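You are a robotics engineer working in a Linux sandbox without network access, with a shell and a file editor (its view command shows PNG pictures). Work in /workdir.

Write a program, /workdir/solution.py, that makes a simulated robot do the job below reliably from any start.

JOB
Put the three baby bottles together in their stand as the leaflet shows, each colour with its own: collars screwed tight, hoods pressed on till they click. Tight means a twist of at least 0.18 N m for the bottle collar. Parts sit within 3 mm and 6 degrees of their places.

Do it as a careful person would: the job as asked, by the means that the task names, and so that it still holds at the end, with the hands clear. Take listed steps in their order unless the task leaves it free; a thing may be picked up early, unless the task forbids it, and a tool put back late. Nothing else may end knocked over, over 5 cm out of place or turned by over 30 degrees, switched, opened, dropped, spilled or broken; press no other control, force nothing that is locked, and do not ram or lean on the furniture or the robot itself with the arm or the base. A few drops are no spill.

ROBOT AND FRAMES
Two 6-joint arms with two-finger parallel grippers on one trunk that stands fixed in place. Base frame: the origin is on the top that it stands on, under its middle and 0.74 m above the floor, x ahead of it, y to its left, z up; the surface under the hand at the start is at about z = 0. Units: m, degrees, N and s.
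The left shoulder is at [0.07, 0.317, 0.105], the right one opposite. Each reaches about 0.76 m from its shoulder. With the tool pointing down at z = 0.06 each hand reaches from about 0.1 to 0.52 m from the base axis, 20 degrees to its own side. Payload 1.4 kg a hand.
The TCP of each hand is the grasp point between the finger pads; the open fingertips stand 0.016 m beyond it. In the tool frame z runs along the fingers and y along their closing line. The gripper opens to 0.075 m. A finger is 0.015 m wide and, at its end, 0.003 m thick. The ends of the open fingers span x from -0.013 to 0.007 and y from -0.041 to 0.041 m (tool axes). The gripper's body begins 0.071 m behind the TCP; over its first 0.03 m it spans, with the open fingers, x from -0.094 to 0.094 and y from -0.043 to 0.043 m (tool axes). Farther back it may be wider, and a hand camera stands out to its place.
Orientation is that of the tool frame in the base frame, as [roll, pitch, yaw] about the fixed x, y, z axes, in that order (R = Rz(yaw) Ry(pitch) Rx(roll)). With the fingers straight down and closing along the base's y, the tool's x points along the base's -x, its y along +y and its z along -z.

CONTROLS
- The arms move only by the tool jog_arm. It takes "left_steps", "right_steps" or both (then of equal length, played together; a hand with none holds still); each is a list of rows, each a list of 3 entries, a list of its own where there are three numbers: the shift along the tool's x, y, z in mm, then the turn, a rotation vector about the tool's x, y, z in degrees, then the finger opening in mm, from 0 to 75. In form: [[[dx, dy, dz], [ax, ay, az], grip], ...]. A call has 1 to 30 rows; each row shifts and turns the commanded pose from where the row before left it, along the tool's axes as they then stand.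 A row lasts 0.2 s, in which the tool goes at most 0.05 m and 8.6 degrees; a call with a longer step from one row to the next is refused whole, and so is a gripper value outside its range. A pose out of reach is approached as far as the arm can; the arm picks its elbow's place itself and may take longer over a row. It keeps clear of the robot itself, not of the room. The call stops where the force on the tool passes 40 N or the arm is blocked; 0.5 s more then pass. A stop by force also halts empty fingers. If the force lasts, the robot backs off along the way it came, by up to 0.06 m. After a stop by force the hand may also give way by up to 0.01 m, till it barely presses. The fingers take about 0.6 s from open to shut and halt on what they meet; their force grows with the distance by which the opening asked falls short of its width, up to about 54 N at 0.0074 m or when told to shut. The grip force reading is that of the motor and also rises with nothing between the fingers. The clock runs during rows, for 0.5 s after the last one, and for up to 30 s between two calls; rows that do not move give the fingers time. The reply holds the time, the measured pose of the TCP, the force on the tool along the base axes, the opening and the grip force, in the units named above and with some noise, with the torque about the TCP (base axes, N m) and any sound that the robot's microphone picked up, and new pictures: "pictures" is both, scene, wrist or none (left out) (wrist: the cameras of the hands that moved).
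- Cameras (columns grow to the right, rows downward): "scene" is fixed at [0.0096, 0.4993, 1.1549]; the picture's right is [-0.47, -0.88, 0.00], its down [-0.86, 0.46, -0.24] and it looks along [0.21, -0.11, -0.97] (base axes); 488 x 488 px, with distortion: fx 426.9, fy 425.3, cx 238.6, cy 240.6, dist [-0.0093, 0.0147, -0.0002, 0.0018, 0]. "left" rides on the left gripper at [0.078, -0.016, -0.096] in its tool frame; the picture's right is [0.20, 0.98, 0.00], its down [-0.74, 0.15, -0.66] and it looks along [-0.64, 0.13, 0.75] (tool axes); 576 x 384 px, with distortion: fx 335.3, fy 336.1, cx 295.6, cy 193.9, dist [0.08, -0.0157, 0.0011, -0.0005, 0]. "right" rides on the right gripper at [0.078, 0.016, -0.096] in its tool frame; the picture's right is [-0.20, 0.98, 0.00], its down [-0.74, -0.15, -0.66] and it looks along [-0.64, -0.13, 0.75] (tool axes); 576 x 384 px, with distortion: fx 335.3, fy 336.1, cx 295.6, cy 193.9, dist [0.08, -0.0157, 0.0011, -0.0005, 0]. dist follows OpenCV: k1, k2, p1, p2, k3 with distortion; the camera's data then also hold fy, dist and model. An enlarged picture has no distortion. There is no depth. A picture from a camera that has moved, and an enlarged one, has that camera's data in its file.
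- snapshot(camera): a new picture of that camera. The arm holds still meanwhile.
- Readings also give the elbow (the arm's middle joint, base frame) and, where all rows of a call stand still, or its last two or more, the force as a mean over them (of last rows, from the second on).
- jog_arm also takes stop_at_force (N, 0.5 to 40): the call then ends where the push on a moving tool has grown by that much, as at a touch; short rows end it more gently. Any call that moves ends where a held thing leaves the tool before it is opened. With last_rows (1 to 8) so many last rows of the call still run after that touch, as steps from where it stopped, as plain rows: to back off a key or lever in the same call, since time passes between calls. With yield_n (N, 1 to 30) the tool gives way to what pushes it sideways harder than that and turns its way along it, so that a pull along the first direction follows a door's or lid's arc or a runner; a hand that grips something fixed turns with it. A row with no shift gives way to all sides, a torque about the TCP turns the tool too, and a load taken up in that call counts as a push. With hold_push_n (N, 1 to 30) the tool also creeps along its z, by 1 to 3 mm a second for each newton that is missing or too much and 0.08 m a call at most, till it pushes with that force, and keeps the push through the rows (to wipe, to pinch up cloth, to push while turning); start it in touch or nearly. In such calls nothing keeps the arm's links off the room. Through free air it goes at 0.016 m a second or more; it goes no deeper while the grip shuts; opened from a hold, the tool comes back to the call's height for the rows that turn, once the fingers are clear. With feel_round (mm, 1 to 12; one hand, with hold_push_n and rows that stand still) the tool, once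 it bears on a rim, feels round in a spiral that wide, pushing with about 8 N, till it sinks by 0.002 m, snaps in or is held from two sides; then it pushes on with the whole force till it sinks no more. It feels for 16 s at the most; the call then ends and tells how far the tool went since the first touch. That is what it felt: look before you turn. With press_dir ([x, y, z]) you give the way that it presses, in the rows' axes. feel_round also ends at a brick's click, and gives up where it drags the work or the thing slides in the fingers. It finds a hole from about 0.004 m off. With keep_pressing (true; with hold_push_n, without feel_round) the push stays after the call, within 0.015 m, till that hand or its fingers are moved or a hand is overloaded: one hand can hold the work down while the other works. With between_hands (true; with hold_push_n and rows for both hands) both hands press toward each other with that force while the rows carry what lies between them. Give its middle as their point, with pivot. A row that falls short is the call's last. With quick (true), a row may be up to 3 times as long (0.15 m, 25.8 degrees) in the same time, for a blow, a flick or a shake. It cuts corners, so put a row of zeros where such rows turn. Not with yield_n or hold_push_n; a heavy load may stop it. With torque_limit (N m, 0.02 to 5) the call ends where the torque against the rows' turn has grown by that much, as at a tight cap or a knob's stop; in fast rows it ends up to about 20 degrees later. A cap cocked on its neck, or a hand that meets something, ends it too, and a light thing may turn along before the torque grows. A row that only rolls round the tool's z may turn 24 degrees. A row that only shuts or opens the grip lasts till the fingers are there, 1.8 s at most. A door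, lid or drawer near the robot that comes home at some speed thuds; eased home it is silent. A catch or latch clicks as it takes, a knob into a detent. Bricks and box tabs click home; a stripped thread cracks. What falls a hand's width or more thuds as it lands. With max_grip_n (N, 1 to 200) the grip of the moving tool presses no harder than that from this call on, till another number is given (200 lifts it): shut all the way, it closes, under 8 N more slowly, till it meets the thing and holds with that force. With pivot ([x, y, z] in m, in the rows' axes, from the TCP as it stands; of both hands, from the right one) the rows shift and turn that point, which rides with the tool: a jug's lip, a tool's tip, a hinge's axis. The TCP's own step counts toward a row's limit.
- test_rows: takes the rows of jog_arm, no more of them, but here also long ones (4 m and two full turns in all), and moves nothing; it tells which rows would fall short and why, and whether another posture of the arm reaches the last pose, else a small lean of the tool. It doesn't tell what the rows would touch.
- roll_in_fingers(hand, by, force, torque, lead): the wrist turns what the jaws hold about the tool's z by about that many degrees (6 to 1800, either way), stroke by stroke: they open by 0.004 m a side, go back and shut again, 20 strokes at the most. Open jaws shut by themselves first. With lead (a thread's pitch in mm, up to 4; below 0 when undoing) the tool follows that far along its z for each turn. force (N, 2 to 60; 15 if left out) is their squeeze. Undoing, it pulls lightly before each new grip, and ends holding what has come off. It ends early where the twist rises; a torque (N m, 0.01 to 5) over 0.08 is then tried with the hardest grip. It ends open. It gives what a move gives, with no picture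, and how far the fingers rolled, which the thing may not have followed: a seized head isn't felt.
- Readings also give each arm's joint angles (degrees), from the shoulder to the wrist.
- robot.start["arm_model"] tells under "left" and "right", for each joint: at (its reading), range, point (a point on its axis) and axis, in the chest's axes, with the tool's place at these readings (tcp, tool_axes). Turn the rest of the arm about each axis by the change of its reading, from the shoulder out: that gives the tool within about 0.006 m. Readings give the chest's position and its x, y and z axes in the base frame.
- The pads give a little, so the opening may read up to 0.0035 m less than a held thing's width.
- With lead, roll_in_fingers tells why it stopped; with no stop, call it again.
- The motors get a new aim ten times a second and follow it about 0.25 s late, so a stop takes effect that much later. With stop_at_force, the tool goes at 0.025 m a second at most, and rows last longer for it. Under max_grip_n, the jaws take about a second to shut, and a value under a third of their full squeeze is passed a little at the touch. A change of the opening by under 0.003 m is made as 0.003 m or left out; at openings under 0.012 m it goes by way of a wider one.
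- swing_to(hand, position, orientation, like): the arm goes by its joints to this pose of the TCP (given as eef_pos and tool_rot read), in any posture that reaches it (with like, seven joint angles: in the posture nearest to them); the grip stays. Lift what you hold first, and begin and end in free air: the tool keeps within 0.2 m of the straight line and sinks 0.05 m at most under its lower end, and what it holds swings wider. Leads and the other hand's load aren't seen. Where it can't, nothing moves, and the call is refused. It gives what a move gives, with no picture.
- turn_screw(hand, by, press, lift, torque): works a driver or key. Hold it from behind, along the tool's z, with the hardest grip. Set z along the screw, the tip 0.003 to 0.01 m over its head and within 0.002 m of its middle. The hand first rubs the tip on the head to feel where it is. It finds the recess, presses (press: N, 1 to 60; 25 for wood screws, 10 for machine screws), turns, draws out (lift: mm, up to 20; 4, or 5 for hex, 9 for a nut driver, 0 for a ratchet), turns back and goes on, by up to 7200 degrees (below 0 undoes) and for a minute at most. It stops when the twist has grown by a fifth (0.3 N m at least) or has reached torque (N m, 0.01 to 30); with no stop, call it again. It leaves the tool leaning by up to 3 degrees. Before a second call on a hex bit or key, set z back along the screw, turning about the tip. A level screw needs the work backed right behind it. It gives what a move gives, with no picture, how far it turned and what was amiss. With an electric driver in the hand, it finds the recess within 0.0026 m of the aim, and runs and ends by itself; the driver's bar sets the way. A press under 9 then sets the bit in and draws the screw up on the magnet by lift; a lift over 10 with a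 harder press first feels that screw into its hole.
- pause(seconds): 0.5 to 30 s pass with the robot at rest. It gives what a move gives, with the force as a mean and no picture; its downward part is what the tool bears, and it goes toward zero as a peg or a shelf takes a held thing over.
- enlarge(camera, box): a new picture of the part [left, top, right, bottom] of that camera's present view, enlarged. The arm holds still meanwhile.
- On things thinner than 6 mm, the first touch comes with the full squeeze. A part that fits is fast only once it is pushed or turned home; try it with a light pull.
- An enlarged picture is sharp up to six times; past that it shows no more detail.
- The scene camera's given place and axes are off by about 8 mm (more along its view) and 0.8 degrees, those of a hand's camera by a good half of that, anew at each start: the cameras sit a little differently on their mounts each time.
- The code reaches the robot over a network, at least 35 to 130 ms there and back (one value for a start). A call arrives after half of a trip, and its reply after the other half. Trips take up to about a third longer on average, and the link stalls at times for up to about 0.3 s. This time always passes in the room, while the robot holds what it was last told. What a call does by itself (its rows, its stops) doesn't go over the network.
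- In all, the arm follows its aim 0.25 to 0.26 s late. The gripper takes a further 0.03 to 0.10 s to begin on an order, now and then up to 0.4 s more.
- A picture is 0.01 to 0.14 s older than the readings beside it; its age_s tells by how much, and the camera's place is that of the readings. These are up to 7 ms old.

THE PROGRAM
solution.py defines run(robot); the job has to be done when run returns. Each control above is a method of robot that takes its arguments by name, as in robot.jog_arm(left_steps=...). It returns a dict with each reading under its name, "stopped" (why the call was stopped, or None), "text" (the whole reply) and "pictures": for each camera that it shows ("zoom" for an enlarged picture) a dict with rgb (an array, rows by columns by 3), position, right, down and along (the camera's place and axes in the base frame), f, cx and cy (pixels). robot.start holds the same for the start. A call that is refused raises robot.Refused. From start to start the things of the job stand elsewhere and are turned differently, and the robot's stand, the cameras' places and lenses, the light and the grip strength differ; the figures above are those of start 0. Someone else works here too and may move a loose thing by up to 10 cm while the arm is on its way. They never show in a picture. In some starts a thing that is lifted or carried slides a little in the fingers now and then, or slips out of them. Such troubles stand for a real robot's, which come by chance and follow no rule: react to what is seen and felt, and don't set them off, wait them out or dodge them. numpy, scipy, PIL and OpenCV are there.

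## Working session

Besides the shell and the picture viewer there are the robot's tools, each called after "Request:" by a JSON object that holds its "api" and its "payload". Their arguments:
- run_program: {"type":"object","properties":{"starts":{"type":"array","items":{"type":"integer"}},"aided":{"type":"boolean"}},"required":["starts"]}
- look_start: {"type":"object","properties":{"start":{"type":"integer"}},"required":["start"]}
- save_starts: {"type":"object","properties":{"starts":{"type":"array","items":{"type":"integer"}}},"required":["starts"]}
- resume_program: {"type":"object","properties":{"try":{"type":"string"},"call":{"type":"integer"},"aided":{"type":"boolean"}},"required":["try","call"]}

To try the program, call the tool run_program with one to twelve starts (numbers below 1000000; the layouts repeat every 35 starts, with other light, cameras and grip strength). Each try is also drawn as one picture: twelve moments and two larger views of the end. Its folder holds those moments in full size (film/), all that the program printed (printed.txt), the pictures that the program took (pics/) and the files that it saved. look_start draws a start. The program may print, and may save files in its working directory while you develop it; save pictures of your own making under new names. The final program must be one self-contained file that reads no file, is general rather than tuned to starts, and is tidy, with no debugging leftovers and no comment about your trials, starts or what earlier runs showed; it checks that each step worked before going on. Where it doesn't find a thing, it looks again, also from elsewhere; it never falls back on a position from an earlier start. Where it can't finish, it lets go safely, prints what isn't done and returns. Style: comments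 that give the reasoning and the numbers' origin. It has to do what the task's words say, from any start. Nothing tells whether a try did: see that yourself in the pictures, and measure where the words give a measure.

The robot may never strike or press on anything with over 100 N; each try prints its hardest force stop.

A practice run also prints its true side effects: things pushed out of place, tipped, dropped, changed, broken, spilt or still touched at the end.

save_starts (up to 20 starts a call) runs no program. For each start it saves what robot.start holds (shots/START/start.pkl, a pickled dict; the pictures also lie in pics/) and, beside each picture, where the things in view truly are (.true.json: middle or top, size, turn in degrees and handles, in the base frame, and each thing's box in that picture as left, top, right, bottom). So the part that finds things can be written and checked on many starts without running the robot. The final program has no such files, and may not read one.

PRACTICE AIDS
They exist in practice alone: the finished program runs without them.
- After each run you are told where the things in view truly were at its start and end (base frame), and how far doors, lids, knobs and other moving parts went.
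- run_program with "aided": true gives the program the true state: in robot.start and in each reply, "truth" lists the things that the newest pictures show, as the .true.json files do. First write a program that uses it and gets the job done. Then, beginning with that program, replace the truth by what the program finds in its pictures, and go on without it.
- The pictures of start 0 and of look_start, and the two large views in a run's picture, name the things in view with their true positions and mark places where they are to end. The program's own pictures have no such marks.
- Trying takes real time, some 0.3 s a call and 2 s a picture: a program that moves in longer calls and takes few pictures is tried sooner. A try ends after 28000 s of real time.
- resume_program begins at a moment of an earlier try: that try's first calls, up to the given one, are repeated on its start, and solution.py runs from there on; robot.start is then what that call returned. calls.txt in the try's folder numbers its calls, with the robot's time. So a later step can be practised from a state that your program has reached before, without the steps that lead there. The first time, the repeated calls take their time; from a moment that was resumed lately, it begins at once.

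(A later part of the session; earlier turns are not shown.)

```bash
cd /workdir && cat src/00_head.py src/10_kin.py src/15_parts.py src/17_hand.py src/18_faults.py
```

```text
from collections import Counter, namedtuple
from contextlib import suppress
from copy import copy

import cv2
import numpy as np
from scipy.linalg import block_diag
from scipy.ndimage import map_coordinates
from scipy.optimize import least_squares
from scipy.spatial import ConvexHull
from scipy.spatial.transform import Rotation

rad, deg, norm = np.radians, np.degrees, np.linalg.norm
UP = np.array([0., 0., 1.])
SIDES = ("left", "right")
CHANCE = np.random.default_rng(0)


class Trouble(Exception):
    """A step did not come out as it should; the caller looks again and tries anew."""


# ------------------------------------------------------------------------------ geometry

def unit(v):
    return v / np.maximum(norm(v, axis=-1, keepdims=True), 1e-12)


def about(axis, angle):
    """Rotation matrices round coordinate axis 0, 1 or 2."""
    angle = np.asarray(angle, float)
    i, j = (axis + 1) % 3, (axis + 2) % 3
    R = np.zeros(angle.shape + (3, 3))
    R[..., axis, axis] = 1
    R[..., i, i] = R[..., j, j] = np.cos(angle)
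    R[..., j, i] = np.sin(angle)
    R[..., i, j] = -R[..., j, i]
    return R


def turn(vector):
    return Rotation.from_rotvec(vector).as_matrix()


def turn_of(R):
    return Rotation.from_matrix(R).as_rotvec()


def apply(R, v):
    return (R @ np.asarray(v)[..., None])[..., 0]


def angle_between(a, b):
    return np.arccos(np.clip(np.sum(a * b, -1), -1, 1))


def swing(a, b):
    """The least rotation that takes direction a to direction b."""
    return turn(unit(np.cross(a, b) + [0, 1e-9, 0]) * angle_between(a, b)[..., None])


def frame(axis):
    """The frame whose z is the axis and whose y is level."""
    return about(2, np.arctan2(axis[..., 1], axis[..., 0])) @ about(1, angle_between(axis, UP))


def ramp(x, low, high):
    return np.clip((x - low) / (high - low), 0, 1)


def camera_pose(picture):
    axes = np.array([picture["right"], picture["down"], picture["along"]]).T
    return np.array(picture["position"]), turn(turn_of(axes))


# ------------------------------------------------------------------------------ kinematics
# Lengths and ranges are those of robot.start["arm_model"], with the angles counted so that
# both arms are alike: R = Rz(q0) Ry(q1 + q2 + q3) Rx(q4) Rz(q5).

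BASE = {"left": np.array([.06, .3, 0]), "right": np.array([.06, -.3, 0])}
SHOULDER_OUT, SHOULDER_UP = .02, .105
UPPER_ARM, FOREARM, FOREARM_BEND, WRIST = .264, .25226, rad(13.76), .074
TCP = np.array([.044, 0, .1663])                    # from the wrist point, in tool axes
LOWEST = {"left": rad([-173, -88, 2, -88, -88, -118]), "right": rad([-148, -88, 2, -88, -88, -118])}
HIGHEST = {"left": rad([148, 118, 175, 88, 88, 118]), "right": rad([173, 118, 175, 88, 88, 118])}


def chain(foot, q):
    """A point on each joint's axis, the six axes and the tool's axes, for any stack of postures."""
    q = np.asarray(q)
    heading = about(2, q[..., 0])
    pitch = q[..., 1] + q[..., 2] + q[..., 3]
    points = [foot + 0 * q[..., :3], foot + heading @ [SHOULDER_OUT, 0, SHOULDER_UP]]
    for length, lean in ((UPPER_ARM, q[..., 1]), (FOREARM, q[..., 1] + q[..., 2] - FOREARM_BEND),
                         (WRIST, pitch)):
        points.append(points[-1] + length * (heading @ about(1, lean))[..., 2])
    wrist = heading @ about(1, pitch)
    R = wrist @ about(0, q[..., 4]) @ about(2, q[..., 5])
    axes = [heading[..., 2]] + 3 * [heading[..., 1]] + [wrist[..., 0], R[..., 2]]
    return np.stack(points + points[-1:], -2), np.stack(axes, -2), R


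def forward(foot, q):
    points, _, R = chain(foot, q)
    return points[..., 5, :] + R @ TCP, R


def inverse(foot, p, R):
    """The elbow-up posture for a tool pose; NaN where the wrist is out of reach."""
    w = p - R @ TCP - foot
    heading = np.arctan2(w[..., 1], w[..., 0])
    M = about(2, -heading) @ R
    pitch = np.arctan2(M[..., 0, 2], M[..., 2, 2]) % (2 * np.pi)
    r = np.hypot(w[..., 0], w[..., 1]) - SHOULDER_OUT - WRIST * np.sin(pitch)
    z = w[..., 2] - SHOULDER_UP - WRIST * np.cos(pitch)
    c = (r * r + z * z - UPPER_ARM ** 2 - FOREARM ** 2) / (2 * UPPER_ARM * FOREARM)
    bend = np.where(abs(c) < 1, np.arccos(np.clip(c, -1, 1)), np.nan)
    lean = np.arctan2(r, z) - np.arctan2(FOREARM * np.sin(bend), UPPER_ARM + FOREARM * c)
    elbow = bend + FOREARM_BEND
    return np.stack([heading, lean, elbow, pitch - lean - elbow,
                     -np.arcsin(np.clip(M[..., 1, 2], -1, 1)),
                     np.arctan2(M[..., 1, 0], M[..., 1, 1])], -1)


def jacobian(foot, q, point):
    """How far a point that rides on the tool shifts (last axis) per turn of each joint."""
    points, axes, _ = chain(foot, q)
    return np.cross(axes, point[..., None, :] - points)


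def weight_torque(q):
    """Torque of the arm's weight on each joint. The masses (kg) are rough ones for an arm of
    this size: they only give the sag its shape, its amount is fitted."""
    points, axes, R = chain(0, q)
    middles = (points[..., 1:5, :] + points[..., 2:, :]) / 2
    middles = np.concatenate([middles, (points[..., 5, :] + R @ [.005, 0, .07])[..., None, :]], -2)
    weights = -9.81 * np.array([1.47, .98, .47, .4, .7])
    carried = np.triu(np.ones((6, 6)))[:, 1:] * weights
    lever = carried @ middles - carried.sum(1)[:, None] * points
    return np.sum(axes * np.cross(lever, UP), -1)


# ------------------------------------------------------------------------------ the parts
# Every part is a solid of revolution. OUTLINE: (radius, height) in mm up its opaque skin,
# measured on enlarged pictures. BULK: cylinders (radius, from, to) in mm that enclose it.
# A part's place is the middle of its foot, its axis points to its top.

OUTLINE = {
    "bottle": [(26, 54.7), (26, 82.6)],              # the rest of it is clear plastic
    "vent": [(0, 0), (3, 0), (4, 1), (4, 47.3), (15, 66.8), (15, 71), (18.4, 71), (18.4, 79.3),
             (8.6, 79.3), (8.6, 83), (0, 83)],
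    "teat": [(0, 0), (18.5, 0), (18.5, 2.5), (13.8, 2.5), (13.8, 10.2), (12.9, 13), (6.4, 20.6),
             (5.2, 24), (6.2, 31.5), (5.6, 33.8), (3, 36.6), (0, 37)],
    "collar": [(20, 0), (25.4, 0), (26.1, 1.2), (26.1, 18.8), (25.5, 19.4), (22.3, 19.4), (22.5, 25.7),
               (21.6, 26.7), (14.5, 26.7), (14.5, 24.7), (20, 24.7), (20, 0)],
    "hood": [(0, 45), (23, 45), (23, 0), (25.8, 0), (25.8, 40.7), (19.8, 46.6), (0, 46.6)],
    "ring": [(26.5, 0), (31, 0), (31, 23), (27.7, 23), (26.5, 21.4), (26.5, 0)]}
# A bottle's clear wall pales what lies behind it, so it counts as hiding that.
COVER = {**OUTLINE, "bottle": [(0, 0), (25.5, 0), (26, 85), (18.5, 98), (18.5, 110), (0, 110)]}
PRINTED = {"bottle": [(25.75, 15.4), (25.75, 27.8), (25.75, 40.2)]}       # the measuring lines
BULK = {"bottle": [(26, 0, 92), (19, 92, 110)], "vent": [(4.5, 0, 50), (11, 50, 61), (18.5, 61, 83)],
        "teat": [(18.5, 0, 2.5), (14, 0, 17), (6.5, 17, 37)], "collar": [(26.1, 0, 27)],
        "hood": [(26, 0, 47)], "ring": [(31, -8, 23)]}
MIDDLE = {"bottle": .0687, "vent": .062, "teat": .01, "collar": .013, "hood": .023, "ring": .012}    # of what shows
LYING = {"vent": 78, "teat": 113}                   # tilt of those that rest on their flange and their tip
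COLOURS = ("green", "pink", "yellow")
KINDS = {"pink": ("ring", "bottle", "collar", "hood"), "green": ("ring", "bottle", "collar", "hood"),
         "yellow": ("ring", "bottle", "collar", "hood"), "blue": ("vent",), "beige": ("teat",)}
PEG_TOP, PEG_RADIUS, PEG_PITCH = .044, .0085, .105  # the three drying pegs on one of the boards
BOARD = .008                                        # thickness of the boards and the stand's plate


class Thing:
    """A part in some frame: the base's, a camera's, or the tool's if an arm is its holder."""

    def __init__(self, kind, colour, place, axis, dent=0 * UP):
        self.kind, self.colour, self.place, self.axis = kind, colour, place, axis
        self.dent = dent                            # a grip flattens rubber along this, by its length squared
        self.holder, self.seated = None, False
        self.credit = 0                             # grows with each sighting, drops with each miss
        self.best = 0                               # its best score in any picture
        self.sense = 0                              # evidence that it is this way round
        self.rested = False                         # whether the filter knows that it touches the table

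    def __str__(self):
        return f"{self.colour} {self.kind}"

    def at(self, height):
        return self.place + height * self.axis

    def middle(self):
        return self.at(MIDDLE[self.kind])

    def axes(self):
        return (np.eye(3) - np.outer(self.dent, self.dent)) @ frame(self.axis)

    def state(self):
        return np.r_[self.place, self.axis]

    def nudge(self, change):
        self.place, self.axis = self.place + change[:3], unit(self.axis + change[3:])

    def carried(self, p, R):
        """The same part, seen from outside a frame that stands at p, R."""
        return Thing(self.kind, self.colour, p + R @ self.place, R @ self.axis, R @ self.dent)

    def within(self, p, R):
        return self.carried(-R.T @ p, R.T)

    def reversed(self):
        return Thing(self.kind, self.colour, self.at(2 * MIDDLE[self.kind]), -self.axis)

    def lowest(self):
        """Radius and height of the rim that comes nearest the table, and that rim's lowest z."""
        r, h = np.array(COVER[self.kind]).T / 1000
        z = self.place[2] + h * self.axis[2] - r * np.hypot(*self.axis[:2])
        return r[z.argmin()], h[z.argmin()], z.min()

    def spread(self, shift, tilt):
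        """Covariance of the state for these likely shifts (m) and tilts (rad) about the middle."""
        lever = np.vstack([-MIDDLE[self.kind] * np.eye(3), np.eye(3)])
        covariance = lever @ (tilt ** 2 * (np.eye(3) - np.outer(self.axis, self.axis)) + 1e-8 * np.eye(3)) @ lever.T
        covariance[:3, :3] += np.diag(np.square(shift) * np.ones(3))
        return covariance


# ------------------------------------------------------------------------------ the hand's shape

# Sections through a finger in mm, from its outline in the hand's pictures: z, least and most x,
# and how far its inner and outer face lie beyond half the opening.
FINGER = np.array([(16, -5.1, 6, 0, 2.7), (9.4, -11.7, 6, 0, 3.9), (-10.9, -30.2, 6.1, .9, 7.5),
                   (-48.6, -66.2, 6, 3.6, 23.3), (-57, -90, 7, 3, 27)])


def finger_pieces():
    """A finger as two convex wedges."""
    corners = np.array([[(x1, y0, z), (x1, y1, z), (x0, y0, z), (x0, min(y0 + 3, y1), z)]
                        for z, x0, x1, y0, y1 in FINGER]) / 1000
    return [ConvexHull(piece.reshape(-1, 3)) for piece in (corners[:3], corners[2:])]


def finger_balls():
    balls = []
    for z in (14.5, 10.5, 5, -2, -10, -20, -33, -48):
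        x0, x1, y0, y1 = (np.interp(-z, -FINGER[:, 0], FINGER[:, i]) for i in (1, 2, 3, 4))
        r = (y1 - y0) / 2
        count = int((x1 - x0 - 2 * r) / max(5, 1.5 * r)) + 2
        balls += [(x, y0 + r, z, r) for x in np.linspace(x0 + r, x1 - r, count)]
    return np.array(balls) / 1000


FINGER_PIECES, FINGER_BALLS = finger_pieces(), finger_balls()
OPEN = .075


def behind_fingers(eye, points, opening):
    """Which of the points the fingers hide from the eye; all in tool axes."""
    hidden = np.zeros(len(points), bool)
    for flip in ([1, 1, 1], [1, -1, 1]):
        for piece in FINGER_PIECES:
            normals, offsets = piece.equations[:, :3], piece.equations[:, 3] - .0008
            outside = normals @ (eye * flip - [0, opening / 2, 0]) + offsets
            rate = ((points - eye) * flip) @ normals.T
            cross = -outside / np.where(rate == 0, 1e-12, rate)
            enter, leave = np.where(rate < 0, cross, 0).max(1), np.where(rate >= 0, cross, 1).min(1)
            hidden |= enter < np.minimum(leave, 1)
    return hidden


def hand_balls(side, opening, load=None):
    """Fingers, body, camera stalk and whatever is held (a Thing in tool axes): rows x, y, z, r."""
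    y = .016 if side == "right" else -.016
    finger = FINGER_BALLS + [0, opening / 2, 0, 0]
    balls = [finger, finger * [1, -1, 1, 1],
             [(x, s * .028, -.075, .018) for x in (-.078, -.044, -.01) for s in (-1, 0, 1)],
             [(-.044, 0, z, .045) for z in (-.11, -.14, -.17)],
             [(.082, y, -.1, .019), (.055, y / 2, -.11, .016), (.025, 0, -.115, .018)]]
    for r, low, high in BULK[load.kind] if load else ():
        heights = np.linspace(low + r / 2, high - r / 2, int((high - low) / max(r, 12)) + 1)
        balls.append([(*load.at(h / 1000), 1.1 * r / 1000) for h in heights])
    return np.concatenate(balls)


# ------------------------------------------------------------------------------ the arms' faults
# What separates an arm's readings from the truth, and the size to expect of each: the joints'
# zero offsets, their sag per N m, half their play, a rest that wanders as the posture changes,
# the shift and turn of the camera's mount, and a shift of the whole arm.

OFFSET, SAG, PLAY, WANDER, MOUNT_SHIFT, MOUNT_TURN, FOOT = (
    slice(a, b) for a, b in ((0, 6), (6, 12), (12, 18), (18, 24), (24, 27), (27, 30), (30, 33)))
FAULT_SPREAD = np.r_[rad([.5, .5, .5, 2.3, 2, 2.2]), rad([1e-3, .05, .07, .3, 1, 1e-3]), rad([.05] + [.03] * 5),
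                     rad([.07, .07, .07, .12, .12, .12]), [.005] * 3, rad([.5] * 3), [.003] * 3]
USUAL_PLAY = rad([.11] + [.02] * 5)


def joint_error(motors, slack, faults):
    return (faults[..., OFFSET] + faults[..., SAG] * weight_torque(motors)
            + faults[..., PLAY] * slack + faults[..., WANDER])


def fault_covariance():
    """The readings put the TCP within a few mm although the wrist is degrees off: so, with the
    tool upright in the middle of the arm's range, the shift makes up for the joints' errors."""
    middle = np.array([.34, 0, .13])
    q = inverse(0, middle, about(1, np.pi))
    mixing = np.diag(FAULT_SPREAD)
    mixing[FOOT] -= jacobian(0, q, middle).T @ (mixing[OFFSET] + weight_torque(q)[:, None] * mixing[SAG])
    return mixing @ mixing.T
```

```bash
cd /workdir && cat src/40_plan.py src/45_arm.py src/47_hold.py
```

```text
# ------------------------------------------------------------------------------ keeping clear
# The hand is a heap of balls in tool axes, the things in the room are cylinders.

LINK = .045                                         # half the thickness of the arm's links
PARKED = {"left": rad([75, -25, 105, 80, 0, 0]), "right": rad([-75, -25, 105, 80, 0, 0])}     # folded, facing out


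def link_balls(foot, q):
    """Both sides of the shoulder, points along the upper arm and the forearm, the wrist, and the motor
    that stands 9 cm out from it."""
    points, axes, _ = chain(foot, q)
    along = np.array([.25, .5, .75, 1])[:, None]
    balls = [points[..., 1:2, :] + [[-.02], [.02]] * axes[..., 1:2, :]]
    balls += [points[..., i, None, :] * (1 - along) + points[..., i + 1, None, :] * along for i in (1, 2)]
    return np.concatenate(balls + [points[..., 4:5, :] - [[0], [.06]] * axes[..., 4:5, :]], -2)


class Room:
    """What an arm has to keep clear of: things, rods (end, end, radius), the leaflet (x of its foot,
    least and most y), the wall on the right (its y) and everything below the floor."""

    def __init__(self, things, rods, leaflet, wall, floor):
        rows = [(*t.at((low + high) / 2000), *t.axis, r / 1000, (high - low) / 2000)
                for t in things for r, low, high in BULK[t.kind]]
        rows += [(*(a + b) / 2, *unit(b - a), r, norm(b - a) / 2) for a, b, r in rods]
        self.solids, self.leaflet, self.wall, self.floor = np.array(rows), leaflet, wall, floor

    def gap(self, points, radii, most=.035):
        """The least free space (up to `most`) round each set of balls in a stack; not the floor's."""
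        x_foot, y_low, y_high = self.leaflet
        x, y, z = np.moveaxis(points, -1, 0)
        # The leaflet leans back by 30 degrees and is 0.27 m high; the back wall is 0.17 m behind its foot.
        gaps = np.maximum(np.maximum((x_foot - x) * .87 + z * .5, z - .28), np.maximum(y_low - y, y - y_high))
        gaps = np.minimum(gaps, np.minimum(x_foot + .15 - x, y - self.wall))
        gaps = np.minimum(gaps - radii, most).reshape(-1)
        flat, radii = points.reshape(-1, 3), np.broadcast_to(radii, x.shape).reshape(-1)
        reach = np.hypot(self.solids[:, 6], self.solids[:, 7]) + most
        near = ((self.solids[:, :3] > flat.min(0) - LINK - reach[:, None])
                & (self.solids[:, :3] < flat.max(0) + LINK + reach[:, None])).all(1)
        solids, reach = self.solids[near], reach[near]
        apart = (flat * flat).sum(1)[:, None] - 2 * flat @ solids[:, :3].T + (solids[:, :3] ** 2).sum(1)
        i, j = np.nonzero(apart < (reach + radii[:, None]) ** 2)
        v, solid = flat[i] - solids[j, :3], solids[j]
        h = (v * solid[:, 3:6]).sum(1)
        out, over = np.sqrt(np.maximum(apart[i, j] - h * h, 0)) - solid[:, 6], abs(h) - solid[:, 7]
        d = np.minimum(np.maximum(out, over), 0) + np.hypot(np.maximum(out, 0), np.maximum(over, 0))
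        np.minimum.at(gaps, i, d - radii[i])
        return gaps.reshape(x.shape).min(-1)

    def gap_at(self, foot, q, balls):
        """Free space round arm and hand in each of these postures, also to the floor and the arm itself."""
        if len(q) > 200:
            return np.r_[self.gap_at(foot, q[:200], balls), self.gap_at(foot, q[200:], balls)]
        p, R = forward(foot, q)
        hand, links = p[:, None] + balls[:, :3] @ R.swapaxes(1, 2), link_balls(foot, q)
        own = np.min([norm(hand - links[:, k, None], axis=-1) for k in range(5)], 0) - .05
        links = links[:, 4:]
        # The fingertips have to come down to the table; `ease` sees to it that they stay above.
        low = hand[..., 2] + .02 * (norm(balls[:, :3], axis=1) < .06)
        gaps = np.minimum(np.minimum(own, low - self.floor) - balls[:, 3], links[..., 2:].min(1) - LINK - self.floor)
        return np.minimum(gaps.min(1), self.gap(np.concatenate([hand, links], 1), np.r_[balls[:, 3], [LINK] * links.shape[1]]))


def steps_between(q0, q1, shift, angle):
    """Postures on the joints' straight way, no farther apart than a shift and a turn of the tool."""
    fine = np.linspace(0, 1, 25)
    p, R = forward(0, q0 + fine[:, None] * (q1 - q0))
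    cost = np.maximum(norm(np.diff(p, axis=0), axis=1) / shift,
                      norm(turn_of(R[:-1].swapaxes(1, 2) @ R[1:]), axis=1) / angle)
    cost = np.r_[0, np.cumsum(np.maximum(cost, abs(q1 - q0).max() / 24 / (1.5 * angle)) + 1e-9)]
    t = np.interp(np.linspace(0, cost[-1], int(cost[-1]) + 2), cost, fine)
    return q0 + t[1:, None] * (q1 - q0)


def route(arm, q1, room, margin=.025):
    """Corners of a way with `margin` of free space; near its ends, with what the ends have."""
    q0, foot, balls = arm.posture(), arm.foot(), arm.balls()
    ends = room.gap_at(foot, np.array([q0, q1]), balls)
    tips = forward(foot, np.array([q0, q1]))[0]

    def clear(a, b):
        q = steps_between(a, b, .015, .1)
        away = norm(forward(foot, q)[0][:, None] - tips, axis=-1)
        needed = np.minimum((ends - .002 + .2 * away).min(1), margin)
        return all((room.gap_at(foot, q[i::3], balls) >= needed[i::3]).all() for i in range(min(3, len(q))))

    if clear(q0, q1):
        return [q1]
    # Corners are drawn round the straight way, with the arm more or less folded and raised.
    along, folded, stray = CHANCE.uniform(size=(3, 1000, 1))
    corners = q0 + np.clip(1.4 * along - .2, 0, 1) * (q1 - q0)
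    corners += folded ** 2 * (PARKED[arm.side] - corners) * [0, 1, 1, .5, 0, 0]
    corners += stray * CHANCE.normal([0, -.2, -.15, -.1, 0, 0], [.25, .35, .35, .4, .25, .25], corners.shape)
    corners = corners[arm.leeway(corners) > .05]
    corners = corners[room.gap_at(foot, corners, balls) > margin]
    detours = norm(corners - q0, axis=1) + norm(corners - q1, axis=1)
    trees = [[q0]], [[q1]]                          # the free ways found so far from either end
    for q in corners[np.argsort(detours + CHANCE.exponential(.3, len(corners)))][:200]:
        ways = []
        for tree in trees:
            near = sorted(tree[1:], key=lambda way: norm(way[-1] - q) + .3 * len(way))[:2]
            ways.append(next((way + [q] for way in tree[:1] + near if clear(way[-1], q)), []))
            tree += [ways[-1]] * bool(ways[-1])
        if all(ways):
            return ways[0][1:] + ways[1][-2::-1]
    if margin > .02:
        return route(arm, q1, room, .012)
    raise Trouble(f"no free way for the {arm.side} arm")


# ------------------------------------------------------------------------------ driving an arm

# Measured on the joints: their stiffness (N m/rad), how far friction makes each trail its aim
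# (a little under the mean, so as never to overdo it), and the most that it is off in free air.
STIFFNESS = np.array([350, 350, 350, 20, 12, 10])
FRICTION = rad([.03, .13, .1, .42, .36, .44])
SLOP = rad([.7, .8, 1, 1.4, 1, 1.1])


class Arm:
    """One arm. Poses and postures are the true ones, that is the readings put right by `faults`."""

    def __init__(self, robot, side):
        self.robot, self.side = robot, side
        self.faults = np.zeros(len(FAULT_SPREAD))
        self.faults[PLAY] = USUAL_PLAY
        self.slack = np.zeros(6)                    # which flank of its play each joint rests on
        self.drag = np.zeros(6)                     # which way its motor pulls against friction
        self.grip, self.heard, self.halt, self.wood = OPEN, "", None, None
        self.load, self.gripped = None, None        # the held part, and its pose when it was gripped
        self.goal, self.shunned = None, []          # the posture that it works at, and those that led to trouble
        self.read(robot.start)
        self.aim = self.motors.copy()               # the posture that the motors were last given
        p, R = forward(BASE[side], self.motors)
        place, axes = camera_pose(robot.start["pictures"][side])
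        self.mount = R.T @ (place - p), R.T @ axes

    def read(self, reply):
        self.reply = reply
        self.heard += str(reply.get("heard") or "")
        j = self.reading("joint angles")
        self.motors = rad([j[0], j[1], j[3], j[4], j[5] - 90, j[6]])
        if self.side == "left":
            self.motors *= [-1, 1, 1, 1, -1, -1]
        # The pose is given more finely than the joint angles are.
        fine = inverse(BASE[self.side], self.reading("eef_pos"),
                       Rotation.from_euler("xyz", rad(self.reading("tool_rot"))).as_matrix())
        if abs(fine - self.motors).max() < .003:
            self.motors = fine
        self.opening = float(self.reading("opening"))

    def reading(self, name):
        return np.array(self.reply[f"{self.side}_{name}"])

    def posture(self):
        return self.motors + joint_error(self.motors, self.slack, self.faults)

    def foot(self, faults=None):
        return BASE[self.side] + (self.faults if faults is None else faults)[..., FOOT]

    def pose(self):
        return forward(self.foot(), self.posture())

    def camera(self, faults=None):
        """The camera's true place and axes on the tool."""
        faults = self.faults if faults is None else faults
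        return self.mount[0] + faults[..., MOUNT_SHIFT], turn(faults[..., MOUNT_TURN]) @ self.mount[1]

    def snapshot(self):
        return View(self, self.robot.snapshot(camera=self.side)["pictures"][self.side])

    def motors_for(self, q):
        return q - joint_error(q - self.faults[OFFSET], 0, self.faults)

    def leeway(self, q):
        """How far (rad) each posture of a stack is from the ends of the joints; -1 if there is none."""
        m = q - self.faults[OFFSET]
        room = np.minimum(m - LOWEST[self.side], HIGHEST[self.side] - m)
        room[..., 2] = np.minimum(room[..., 2], m[..., 2] - FOREARM_BEND - rad(12))     # arm stretched
        return np.nan_to_num(room.min(-1), nan=-1)

    def balls(self):
        return hand_balls(self.side, max(self.opening, self.grip), self.load)

    def play(self, aims, rest=2, **options):
        """Send the motors through these postures; True if nothing stopped them."""
        way, before = [self.aim], self.motors
        for aim in aims:
            if np.isnan(aim).any():
                raise Trouble(f"the {self.side} arm does not reach")
            way += list(steps_between(way[-1], aim, .048, rad(8.3)))
        way = np.array(way + rest * way[-1:])
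        p, R = forward(0, way)
        back = R[:-1].swapaxes(1, 2)
        rows = [[shift.tolist(), angle.tolist(), 1000 * self.grip] for shift, angle in
                zip(1000 * apply(back, np.diff(p, axis=0)), deg(turn_of(back @ R[1:])))]
        for first in range(0, len(rows), 30):
            try:
                self.read(self.robot.jog_arm(**{f"{self.side}_steps": rows[first:first + 30]}, **options))
            except self.robot.Refused as refusal:
                self.aim = way[first]
                raise Trouble(f"the robot refused a move: {refusal}")
            self.halt = self.reply["stopped"] or "out of reach" * ("out of reach" in self.reply["text"])
            if self.halt:
                break
        if "row's line" in self.halt:               # after a touch the aim stays on the way, else it is the posture
            way = np.linspace(way[:-1], way[1:], 16, axis=1).reshape(-1, 6)
            way = way[:1 + norm(forward(0, way)[0] - forward(0, self.motors)[0], axis=1).argmin()]
        elif self.halt:
            way = self.motors[None]
        for step in np.diff(way, axis=0):
            self.drag = np.clip(self.drag + step / FRICTION, -1, 1)
        self.aim, self.drag = way[-1], self.drag * (len(way) > 1)
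        # A joint rests on the flank that its last sizeable move pushed it to.
        way = np.array([before, *way[1:]])
        for j in range(6):
            far = np.nonzero(abs(way[:, j] - self.motors[j]) > SLOP[j])[0]
            moved = self.motors[j] - way[far[-1] if len(far) else 0, j]
            self.slack[j] = np.clip(self.slack[j] - moved / rad(.12), -1, 1)
        return not self.halt

    def expect(self, through):
        if not through:
            raise Trouble(f"the {self.side} arm was {self.halt}")

    def follow(self, corners):
        """Go through true postures in free air, each joint straight from one to the next."""
        aims = [self.aim]
        for q in corners:
            aims += list(steps_between(aims[-1], self.motors_for(q), .046, rad(8)))
        # Half steps at both ends keep the start and the stop soft.
        if len(aims) > 3:
            aims = [aims[0], .6 * aims[0] + .4 * aims[1], *aims[1:-1], .3 * aims[-2] + .7 * aims[-1], aims[-1]]
        self.expect(self.play(aims[1:]))
        self.rebase()

    def rebase(self):
        """Rows are steps from an aim that no reading tells, and a stop blurs it. In free air it leads
        the motors by about their friction, so the idea of it is drawn that way."""
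        self.aim = self.aim - .6 * (self.aim - self.motors - FRICTION * self.drag)

    def slide(self, p, R, step=.015, **options):
        """Move straight to a pose, `step` in each row; True if nothing stopped it."""
        now, (p0, R0) = self.posture(), self.pose()
        w = turn_of(R @ R0.T)
        t = np.linspace(0, 1, int(max(norm(p - p0) / step, norm(w) / min(6 * step, .12))) + 2)[1:, None]
        q = inverse(self.foot(), p0 + t * (p - p0), turn(t * w) @ R0)
        if self.leeway(q).min() < -.02:
            raise Trouble(f"the {self.side} arm does not reach")
        # The motors' lag behind their aim is carried along, or the tool would swerve by as much,
        # and a joint that turns back first has to cross its friction and its play.
        lag, sense = self.aim - self.motors_for(now), np.sign(np.diff(q, axis=0, prepend=now[None]))
        crossing = FRICTION * (sense - self.drag) + self.faults[PLAY] * (sense + self.slack)
        lag = lag + t * (np.clip(lag, -SLOP, SLOP) - lag) + crossing * ramp(abs(q - now), rad(.03), rad(.15))
        return self.play(self.motors_for(q) + lag, **options)

    def settle(self, p, R, within=.0009, tries=4):
        """Slide to a pose again and again, till the readings say that the tool is there. Every move
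        lands some 0.4 mm off at random, so the height, which matters least, is judged mildly."""
        for _ in range(tries):
            now, R_now = self.pose()
            if norm((now - p) * [1, 1, .4]) < within and norm(turn_of(R_now.T @ R)) < 20 * within:
                break
            self.expect(self.slide(p, R, .012, rest=1))

    def yielding(self, q, point, force):
        """How far the joints give in these postures while a point on the tool pushes down. Aiming
        beyond by just that makes the push upright; a deeper aim alone would push along the hand."""
        p, R = forward(self.foot(), q)
        return -force * jacobian(self.foot(), q, p + R @ point)[..., 2] / STIFFNESS

    def set_grip(self, opening, force=200):
        """The jaws may begin late and overshoot on rubber, so this waits till they stand still."""
        self.grip = opening
        self.play([], max_grip_n=force)
        for _ in range(3):
            before = self.opening
            if opening > .02 and abs(before - opening) < .002:
                break
            self.play([], rest=1)
            if abs(before - self.opening) < .0005:
                break


# ------------------------------------------------------------------------------ ways to hold a part
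# A grip is the part's pose in tool axes. The jaws close across its axis, which passes between the
# pads at `height` and is leant against the tool by some angle: at 0 the tool comes straight from
# above, at positive leans its camera hangs low beside the part and sees it from the side.

Handling = namedtuple("Handling", "heights force leans best seat clear entry drop")
# heights: where it may be gripped (m); the first is the place from which it is put in its seat.
# force: of the grip (N), gentle on rubber and thin plastic.
# leans, best: the leans (degrees) at which the part is put in its seat, and the one preferred.
# seat: its foot's height over the ring's or bottle's. Over that seat: the height at which it clears
# what stands there, at which it enters its close fit, and at which it is let go (below 0: pushed).
HANDLING = {"bottle": Handling((.068, .045, .016), 20, (10, 60), 18, .001, .036, .022, -.002),
            "vent": Handling((.075, .036), 15, (-70, 70), 35, .0405, .078, .014, .005),
            "teat": Handling((.031,), 12, (10, 50), 25, .1195, .018, .004, 0),
            "collar": Handling((.0135, .005), 30, (10, 45), 25, .1045, .059, .0175, -.002),
            "hood": Handling((.028,), 20, (10, 50), 25, .118, .046, .007, -.003)}
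PADS = np.array([-.002, 0, .007])                   # the middle of the fingers' flat ends
SPARE = .017                                        # the jaws open this much wider than the part
LIFT = .05                                          # parts are neared and lifted over this height
AZIMUTHS = rad(np.arange(0, 360, 10))
FEASIBLE = .15                                      # see `ease`: 1.5 degrees of joint, 2 mm of space


def grip_on(part, lean, height=None, pads=PADS):
    axis = about(1, rad(lean)) @ -UP
    return Thing(part.kind, part.colour, pads - (height or HANDLING[part.kind].heights[0]) * axis, axis)


def lean_of(grip):
    return deg(np.arctan2(-grip.axis[0], -grip.axis[2]))


def height_of(grip):
    return (PADS - grip.place) @ grip.axis


def width_of(grip):
    bulk = BULK[grip.kind]
    return 2 * next((r for r, _, top in bulk if 1000 * height_of(grip) < top), bulk[-1][0]) / 1000


def lowest_finger(R, opening):
    """How far the fingers reach below the TCP."""
    balls = FINGER_BALLS + [0, opening / 2, 0, 0]
    return (balls[:, 3] + abs(R[..., 2, 1:2]) * balls[:, 1] - R[..., 2, ::2] @ balls[:, :3:2].T).max(-1)


def tool_for(grip, place, axis, R):
    """The tool's pose, turned as little from R as may be, that has the gripped part at this pose."""
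    R = swing(R @ grip.axis, axis) @ R
    return place - R @ grip.place, R


def upward(R):
    """The nearest way to straight up that leaves a part midway between open jaws."""
    return unit(UP - R[..., 1] * R[..., 2:, 1])


def ease(arm, room, grip, places, axes, rise, opening=None):
    """How easily the hand has this grip on a part at these poses, and `rise` above them, for each
    turn round the part's axis: 1 with 10 degrees of each joint and 15 mm of space to spare, 0 with
    none. Returns that and the tool's axes."""
    R = frame(axes)[:, None] @ about(2, AZIMUTHS) @ swing(grip.axis, UP)
    p = places[:, None] - R @ grip.place
    postures = [inverse(arm.foot(), p + lift * upward(R), R) for lift in (0, rise)]
    score = np.minimum(*map(arm.leeway, postures)) / rad(10)
    score = np.minimum(score, (.6 - abs(R[..., 2, 1])) / .15)       # jaws within 35 degrees of level
    opening = width_of(grip) + SPARE if opening is None else opening
    shut = hand_balls(arm.side, width_of(grip))[:2 * len(FINGER_BALLS)]      # nothing else may come between
    # Where the fingers would reach below the part they can grip it up to 5 mm higher.
    bottoms = np.array([[Thing(grip.kind, None, *pose).lowest()[2]] for pose in zip(places, axes)])
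    score = np.minimum(score, (p[..., 2] - lowest_finger(R, opening) - bottoms + .006) / .006)
    hands = np.r_[hand_balls(arm.side, opening), shut], hand_balls(arm.side, opening, grip if rise > .02 else None)
    for q, balls in zip(postures, hands):
        possible = score > FEASIBLE
        if possible.any():
            gaps = room.gap_at(arm.foot(), q[possible], balls)
            score[possible] = np.minimum(score[possible], gaps / .015)
    for q in arm.shunned:
        score = np.where(norm(postures[1] - q, axis=-1) < .4, np.minimum(score, (np.minimum(score, 1) + FEASIBLE) / 2), score)
    # Among easy ones, the roomier is taken, with level jaws and a straight wrist.
    liking = .05 * np.minimum(score, 2) - .3 * abs(R[..., 2, 1]) - .1 * abs(np.nan_to_num(postures[0][..., 4]))
    return np.clip(score, 0, 1) * (1 + liking), R


def lookouts(arm):
    """Postures, drawn at random, in which the camera looks down past raised fingers."""
    q = CHANCE.uniform(rad([-110, -35, 50, 25, -55, -110]), rad([110, 55, 135, 82, 55, 110]), (60000, 6))
    p, R = forward(arm.foot(), q)
    eye, looking = p + R @ arm.mount[0], R @ arm.mount[1][:, 2]
    return q[(looking[:, 2] < -.45) & (p[:, 2] > .16) & (eye[:, 2] > .19) & (eye[:, 2] < .38)][:2500]
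```

```bash
cd /workdir && cat src/50_job.py; sed -n 1,215p src/60_job.py
```

```text
# ------------------------------------------------------------------------------ looking about

class Scout:
    """Moves the arms through the room and keeps the picture of it up to date."""

    def __init__(self, robot):
        self.arms = [Arm(robot, side) for side in SIDES]
        self.world, self.table = World(self.arms), Table()
        self.lookouts = {arm: lookouts(arm) for arm in self.arms}
        self.open_view = {arm: View(arm, robot.start["pictures"][arm.side]) for arm in self.arms}
        self.busy, self.eyes, self.stacks = None, [], {}
        # Till the survey knows better, a standing bottle may be anywhere and the walls are near.
        self.pegs, self.leaflet, self.wall, self.floor = [], (.45, -1, 1), -.6, .125
        self.area = np.stack(np.meshgrid(np.arange(.02, .64, .04), np.arange(-.84, .9, .04), [.02]), -1).reshape(-1, 3)

    def room(self, arm, but=()):
        """The room as this arm finds it, with the other one parked."""
        other = self.arms[arm is self.arms[0]]
        (joints, axes, _), tip = chain(other.foot(), PARKED[other.side]), forward(other.foot(), PARKED[other.side])[0]
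        rods = [(0 * UP, UP, .045), (0 * UP, .08 * UP, .07), (joints[4], tip, .1)]      # the camera's mast; that hand
        rods += [(base, base + .1 * UP, LINK) for base in BASE.values()]
        rods += [(joints[1] - .055 * axes[1], joints[1] + .055 * axes[1], .05)]
        rods += [(a, b, .055) for a, b in zip(joints[1:4], joints[2:5])]
        rods += [(np.r_[peg, 0], np.r_[peg, PEG_TOP], PEG_RADIUS + .002) for peg in self.pegs]
        things = [t for t in self.world.things if not t.holder and t not in but]
        return Room(things, rods, self.leaflet, self.wall, self.floor)

    def park(self):
        if self.busy:
            self.busy.follow(route(self.busy, PARKED[self.busy.side], self.room(self.busy)))
        self.busy = None

    def go(self, arm, q):
        if arm is not self.busy:
            self.park()
        self.busy = arm
        arm.follow(route(arm, q, self.room(arm)))

    def look(self, arm):
        covered = [part for stack in self.stacks.values() for part in stack[2:-1]]
        return self.world.study(arm.snapshot().developed(), covered)

    def face(self, arms, points, need, thing=None):
        """Bring a camera to where it shows the most of the points, each counted by its need, and from
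        another side than the last looks. Returns that arm; the need of what it shows is cut."""
        choices = []
        for arm in arms:
            q, view, room = self.lookouts[arm], self.open_view[arm], self.room(arm, [thing])
            (p, R), (place, axes) = forward(arm.foot(), q), arm.camera()
            eyes = p + R @ place
            rays = np.float32(points[need > .01]) - np.float32(eyes[:, None])
            local = rays @ np.float32(R @ axes)
            clearing = cv2.distanceTransform(np.uint8(~view.finger_mask()), cv2.DIST_L2, 0)
            shows = ramp(sample(clearing, view.pixel(local)) * local[..., 2] / view.f, .012, .05 if thing else .035)
            shows *= ramp(-norm(rays, axis=-1), -.55, -.15 if thing else -.3)
            gain = shows @ need[need > .01] / (1 + .08 * norm(q - arm.posture(), axis=1)) * (1 if arm is self.busy else .6)
            for eye in self.eyes[-8:]:
                gain *= .3 + .7 * ramp(norm(eyes - eye, axis=1), .03, .14)
            if thing:                               # neither end on nor grazing
                slant = deg(np.arccos(abs(unit(rays[:, 0]) @ thing.axis)))
                gain *= ramp(slant, 5, 35) * ramp(-unit(rays[:, 0])[:, 2], .2, .6)
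            best = np.argsort(-gain * (arm.leeway(q) > .03))[:400]
            best = best[room.gap_at(arm.foot(), q[best], hand_balls(arm.side, OPEN)) > .03]
            if thing and len(best):
                sight = eyes[best, None] + rays[best] * np.linspace(.3, .92, 12)[:, None]
                gain[best] *= .3 + .7 * ramp(room.gap(sight, 0), .005, .025)
            choices += [(gain[i], arm, q[i], eyes[i], shows[i]) for i in best]
        for _, arm, q, eye, shows in sorted(choices, key=lambda choice: -choice[0])[:1]:
            self.eyes.append(eye)
            arm.grip = OPEN
            self.go(arm, q)
            need[need > .01] *= 1 - .6 * shows
            return arm
        raise Trouble("no place to look from")

    def inspect(self, thing, arm=None):
        arm = arm or min(self.arms, key=lambda a: norm(thing.place - a.foot()) - .08 * (a is self.busy))
        return self.look(self.face([arm], thing.middle()[None], np.ones(1), thing))

    def best(self, colour, kind):
        """The loose things of a sort, the surest first."""
        things = [t for t in self.world.things if (t.colour, t.kind) == (colour, kind) and not t.seated]
        return sorted(things, key=lambda t: -min(t.credit, 1.3 * SURE) - t.best)

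    def survey(self):
        """Calibrate both arms, and find the stand, the parts and what else is in the way."""
        for arm in self.arms:
            # The wrist is near the end of its range, so the hand leans outward as it rises.
            (p, R), pitch_axis = arm.pose(), chain(0, arm.posture())[1][1]
            arm.slide(p + (.2 - p[2]) * UP, turn(rad(-22) * pitch_axis) @ R, .03)
            arm.follow([PARKED[arm.side]])
        views, (x, y, _) = [], self.area.T
        for arm in self.arms:
            need, own = 1. * (x > .15) * (x < .52) * (abs(y - arm.foot()[1] / 3) < .33), []
            while len(own) < 6:
                own.append(self.face([arm], self.area, need).snapshot())
            arm.wood = wood_tint(own)
            self.world.learn_mount(own)
            for view in own:
                self.world.study(view.developed())
            views += own

        def sweep(need, enough, most):
            for _ in range(most):
                if enough():
                    break
                doubtful = [t.middle() for t in self.world.things if t.credit < SURE]
                points, needs = np.array([*self.area, *doubtful]), np.r_[need, [6] * len(doubtful)]
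                arm = self.face(self.arms, points, needs)
                views.append(arm.snapshot())
                self.world.study(views[-1].developed())
                need[:] = np.maximum(needs[:len(need)], .02 * (need > 0))

        rings = {(colour, "ring") for colour in COLOURS}
        sweep(1. * (x > .15) * (abs(y) < .45), lambda: not rings & self.world.missing(), 20)
        if rings & self.world.missing():
            raise Trouble("the stand was not found")
        self.stacks = {colour: self.best(colour, "ring")[:1] for colour in COLOURS}
        for ring, in self.stacks.values():
            ring.seated = True
        # The boards lie on either side of the stand, the leaflet behind it, a wall beyond the right board.
        middle = np.mean([ring.place[1] for ring, in self.stacks.values()])
        self.wall, self.leaflet = min(middle - .75, -.6), (.45, middle - .31, middle + .31)
        self.area = self.area[abs(y - middle - .02) < .58]
        need = 1. * (norm(self.area[:, None] - list(BASE.values()), axis=-1).min(1) > .09)
        sweep(need, lambda: (need > .45).mean() < .04 and not self.world.missing(), 45)
        for view in views:
            self.table.add(view.developed())
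        self.leaflet = self.world.leaflet = self.table.leaflet(middle)
        self.world.weed()
        sweep(need, lambda: not self.world.missing(), 15)
        self.pegs, self.floor = self.table.pegs(self.world.things, self.leaflet), BOARD
        for thing in [t for t in self.world.things if t.credit < SURE and (t.colour, t.kind) not in self.world.missing()]:
            if not thing.seated:
                self.world.remove(thing)

    def find(self, colour, kind, skip=0):
        """A loose part of this sort, just seen from near by. One that is gone is sought where it
        was first, and then all over the table."""
        need = np.full(len(self.area), .05)
        for _ in range(30):
            parts = self.best(colour, kind)
            if not parts:
                for place in self.world.last_seen.pop((colour, kind), []):
                    need += np.exp(-norm(self.area[:, :2] - place[:2], axis=1) ** 2 / .12 ** 2)
                need /= need.max()
                self.look(self.face(self.arms, self.area, need))
                continue
            part = parts[skip % len(parts)]
            score = self.inspect(part).get(part)
            if score is None:
                part.credit -= .15
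            unsure = self.world.two_faced(part) and part.sense < (.15 if kind == "bottle" else .08)
            if score and part in self.world.things and part.credit > SURE and not unsure:
                return part
        raise Trouble(f"no {colour} {kind} found")


# ------------------------------------------------------------------------------ the job

# The leaflet's order. A stack is a ring and what stands in it.
PARTS = ("bottle", "vent", "teat", "collar", "hood")
PITCH, TIGHT = .003, .0975                          # the thread's pitch, and the tight collar's foot over the bottle's
BULB, PINCH = .0122, .0095                          # a teat's bulb, and the opening asked to hold it with some 10 N
ATTEMPTS = 10                                       # for each part; a change of grip counts as one


def base_of(stack, kind):
    return stack[0] if kind == "bottle" else stack[:2][-1]


def seat_of(stack, kind):
    """Where the foot of a part belongs. The parts of a stack are tied in the filter, so the top
    one, which was seen last, tells as well as any."""
    return np.r_[stack[-1].place[:2], base_of(stack, kind).place[2] + HANDLING[kind].seat]


class Planner(Scout):
    """Chooses arms and grips."""

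    def seating(self, arm, grip, stack):
        """The ease of putting a part in its seat with this grip, and the tool's axes for it."""
        how, lean = HANDLING[grip.kind], lean_of(grip)
        if not how.leans[0] - 10 < lean < how.leans[1] + 10 or height_of(grip) < how.heights[0] - .03:
            return 0, None
        score, R = ease(arm, self.room(arm, stack), grip, (seat_of(stack, grip.kind) + how.drop * UP)[None],
                        UP[None], how.clear - how.drop)
        outside = max(how.leans[0] - lean, lean - how.leans[1], 0)
        return score.max() * (1 - abs(abs(lean) - how.best) / 200 - .2 * (lean < 0) - outside / 25), R[0, score.argmax()]

    def relays(self, part, stack):
        """Poses on bare wood in which the part could be put down to be gripped anew, and how
        easily it would get to its seat from each."""
        long = part.kind in ("bottle", "vent")
        spots = np.array([np.r_[spot, 0] for spot in self.table.spots(.06 if long else .04)]).reshape(-1, 3)
        others = np.array([t.middle() for t in self.world.things if t is not part and not t.holder])
        reach = norm(spots[:, None] - list(BASE.values()), axis=-1).min(1)
        spots = spots[(reach > .17) & (reach < .5) & (spots[:, 0] > .14) & (spots[:, 0] < self.leaflet[0] - .08)
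                      & (spots[:, 1] > self.wall + .2) & (norm(spots[:, None, :2] - others[:, :2], axis=-1).min(1) > .1)]
        if not len(spots):
            raise Trouble("no free place on the table")
        chosen = [spots[norm(spots - stack[0].place, axis=1).argmin()]]
        while len(chosen) < min(len(spots), 12):    # spread out, but near the stand for choice
            apart = norm(spots[:, None] - chosen, axis=-1).min(1)
            chosen.append(spots[np.argmax(apart / (.15 + norm(spots - stack[0].place, axis=1)) ** 2)])
        # On its side a part may roll. Let go at a tilt, it rights itself: this keeps within three
        # quarters of the angle at which its middle would be over its foot's edge.
        axes = tilted(LYING.get(part.kind, 90), 16)
        for tilt in range(0, {"vent": 0, "bottle": 15, "hood": 45}.get(part.kind, 60), 15):
            axes += tilted(tilt, 12 if tilt else 1)
        poses = [Thing(part.kind, part.colour, 0 * UP, axis) for axis in axes]
        places = np.array(chosen)[:, None] - [pose.middle() * [1, 1, 0] + pose.lowest()[2] * UP for pose in poses]
        axes = np.broadcast_to(axes, places.shape)
        resting = places[:, :17].reshape(-1, 3), axes[:, :17].reshape(-1, 3)
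        # From a pose that leads nowhere it is at least within easy reach for another change of grip.
        onward = .14 - .1 * norm(resting[0] - [.3, stack[0].place[1], 0], axis=1) + .02 * resting[1][:, 2]
        for arm in self.arms:
            for grip in (grip_on(part, lean) for lean in range(-65, 66, 10)):
                final = self.seating(arm, grip, stack)[0]
                if final > FEASIBLE:
                    score = ease(arm, self.room(arm, [part]), grip, *resting, LIFT)[0].max(1)
                    onward = np.maximum(onward, np.minimum(score, final))
        onward = onward.reshape(len(chosen), -1)[:, np.minimum(np.arange(len(poses)), 16)]
        onward *= 1 if long else np.interp(axes[..., 2], [0, .7, .97, 1], [.3, .5, .7, 1])
        return places.reshape(-1, 3), axes.reshape(-1, 3), onward.ravel()

    def relay(self, arm, grip, part, relays):
        """The best of these poses for a grip: its worth, place, axis and the tool's axes."""
        places, axes, onward = relays
        score, R = ease(arm, self.room(arm, [part]), grip, places, axes, LIFT)
        worth = np.minimum(score, onward[:, None] + .1 * score * onward[:, None]) * (score > FEASIBLE)
        i, j = np.unravel_index(worth.argmax(), worth.shape)
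        return worth[i, j], places[i], axes[i], R[i, j]

    def choose_grip(self, part, stack):
        """The arm, grip and tool's axes that take the part to its seat, or else to a relay."""
        picks = []
        for arm in self.arms:
            room = self.room(arm, [part])
            for rank, height in enumerate(HANDLING[part.kind].heights):
                for grip in (grip_on(part, lean, height) for lean in range(-145, 146, 5)):
                    score, R = ease(arm, room, grip, part.place[None], part.axis[None], LIFT)
                    if score.max() > FEASIBLE:
                        picks.append((score.max() * .8 ** rank, arm, grip, R[0, score.argmax()]))
        picks.sort(key=lambda pick: -pick[0])

        def both(first, second):
            return (min(first, second) + .1 * (first + second)) * (second > 0)

        finals = [self.seating(arm, grip, stack)[0] for _, arm, grip, _ in picks]
        worths = [both(pick[0], final * (final > FEASIBLE + .05)) for pick, final in zip(picks, finals)]
        if picks and max(worths) < .5:
            relays, tried = self.relays(part, stack), set()
            for i, (score, arm, grip, _) in enumerate(picks):
                sort = arm, round(lean_of(grip) / 15), round(height_of(grip), 2)
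                if sort not in tried and (len(tried) < 16 or max(worths) <= 0):
                    tried.add(sort)
                    worths[i] = max(worths[i], .6 * both(score, self.relay(arm, grip, part, relays)[0]))
        if max(worths, default=0) <= 0:
            raise Trouble(f"no grip on the {part}")
        return picks[np.argmax(worths)][1:]

    def choose_stroke(self, stack):
        """The arm and grip with the widest free swing round the collar: also the azimuths of its
        start and end, and one between them at which the hand can come down."""
        collar, choices = stack[-1], []
        places = stack[1].place + np.outer([HANDLING["collar"].seat, TIGHT], UP)
        for arm in self.arms:
            room = self.room(arm, stack)
            for lean in range(10, 45, 5):
                grip = grip_on(collar, lean)
                free = ease(arm, room, grip, places, np.array([UP, UP]), 0, OPEN)[0].min(0) > .35
                way_in = ease(arm, room, grip, places[:1], UP[None], LIFT, OPEN)[0][0]
                for i in np.nonzero(free & (way_in > FEASIBLE))[0]:
                    ahead, back = (min(np.cumprod(np.roll(free, -i)[:0:-1][::way]).sum(), 8) for way in (-1, 1))
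                    choices.append((ahead + back + 4 * way_in[i] - lean / 10 + 2 * (arm is self.busy),
                                    arm, grip, AZIMUTHS[i] + rad(10) * np.array([ahead, 0, -back])))
        if not choices:
            raise Trouble(f"no room to turn the {collar}")
        return max(choices, key=lambda choice: choice[0])[1:]


class Job(Planner):
    def __init__(self, robot):
        super().__init__(robot)
        self.fast = set()                           # collars that are tight and hoods that have clicked
        self.attempts = Counter()                   # by colour and stage
        self.serving = None                         # the colour that is being worked on

    # -------------------------------------------------------------------------- picking and placing

    def hover(self, arm, p, R, rise, extra=.02):
        """Go to `rise` above a pose, or somewhat higher if the arm reaches."""
        q = inverse(arm.foot(), p + np.linspace(rise, rise + extra, 5)[:, None] * upward(R), R)
        good = (arm.leeway(q) > .05) & (self.room(arm).gap_at(arm.foot(), np.nan_to_num(q), arm.balls()) > .005)
        if arm.leeway(q[:1]) < 0:
            raise Trouble(f"the {arm.side} arm does not reach")
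        arm.goal = q[0]
        self.go(arm, q[np.nonzero(good)[0].max(initial=0)])

    def lift(self, arm, rise):
        """Rise by as much of this as the arm can."""
        p, R = arm.pose()
        lifts = np.arange(.005, rise + .001, .005)
        reached = np.cumprod(arm.leeway(inverse(arm.foot(), p + lifts[:, None] * upward(R), R)) > .015).sum()
        if reached:
            arm.expect(arm.slide(p + lifts[reached - 1] * upward(R), R))
            arm.rebase()

    def lower(self, arm, p, R, step, force):
        """Go down to a pose, or to a touch; returns how far short that is. The joints' friction can
        feel like a touch, but only once."""
        for _ in range(2):
            through = arm.slide(p, R, step, stop_at_force=force)
            short = (arm.pose()[0] - p)[2]
            if short < (.004 if through else .002):
                break
            arm.expect(through or "row's line" in arm.halt)
        return short

    def holds(self, arm, grip):
        # The pads give by up to 3.5 mm. Empty jaws go to the opening asked and rest there with no force.
        return -.006 < arm.opening - width_of(grip) < .004 and arm.reading("gripper_force") > 2

    def pick(self, arm, part, grip, R):
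        arm.grip, ground = width_of(grip) + SPARE, 0

        def pose():
            p, R_now = tool_for(grip, part.place, part.axis, R)
            # Of slanting jaws the lower one has to touch first: the upper one would roll the part out.
            p = p + .006 * R_now[2, 1] * R_now[:, 1]
            dig = max(part.lowest()[2] + .001 + lowest_finger(R_now, arm.grip), ground) - p[2]
            # The fingertips reach 9 mm beyond the middle of the pads: any higher, they would miss the axis.
            if dig > .0095:
                raise Trouble(f"the fingers do not get down round the {part}")
            return p + max(dig, 0) * upward(R_now), R_now

        def check(may_be_dark):
            for _ in range(3):
                before = part.middle()
                if self.look(arm).get(part) == 0 and not may_be_dark or part not in self.world.things:
                    arm.goal = None
                    raise Trouble(f"the {part} is no longer where it was")
                if norm(part.middle() - before) < .005:
                    break

        self.hover(arm, *pose(), LIFT)
        check(False)
        p, R = pose()
        arm.settle(p + (LIFT - .01) * upward(R), R, .002, 2)
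        self.lower(arm, p, R, .012, 12)
        touched = bool(arm.halt)                    # the table or a board, whose friction would keep the jaws open
        check(True)                                 # it now lies in the hand's shadow
        ground = (arm.pose()[0][2] + .001) * touched
        arm.settle(*pose(), .0012, 2)
        arm.set_grip(PINCH * (part.kind == "teat"), HANDLING[part.kind].force)
        if not self.holds(arm, grip):
            raise Trouble(f"the grip on the {part} failed at {1000 * arm.opening:.0f} mm")
        # The jaws have centred it and turned it square to themselves. A teat's bulb gives, and all of it with it.
        held, height = part.within(*arm.pose()), height_of(grip)
        axis = unit(held.axis * [1, 0, 1])
        dent = np.sqrt(np.clip(1 - arm.opening / BULB, .01, .3)) * (part.kind == "teat")
        arm.gripped = Thing(part.kind, part.colour, held.at(height) * [1, 0, 1] - height * axis, axis, np.array([0, dent, 0]))
        arm.load = part
        self.world.renew(part, arm.gripped, .002, rad(4), arm)
        if part.colour in COLOURS:                  # there is only one of it
            for twin in self.best(part.colour, part.kind):
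                if twin is not part:
                    self.world.remove(twin)
        self.lift(arm, LIFT + .02)
        self.watch(arm)
```

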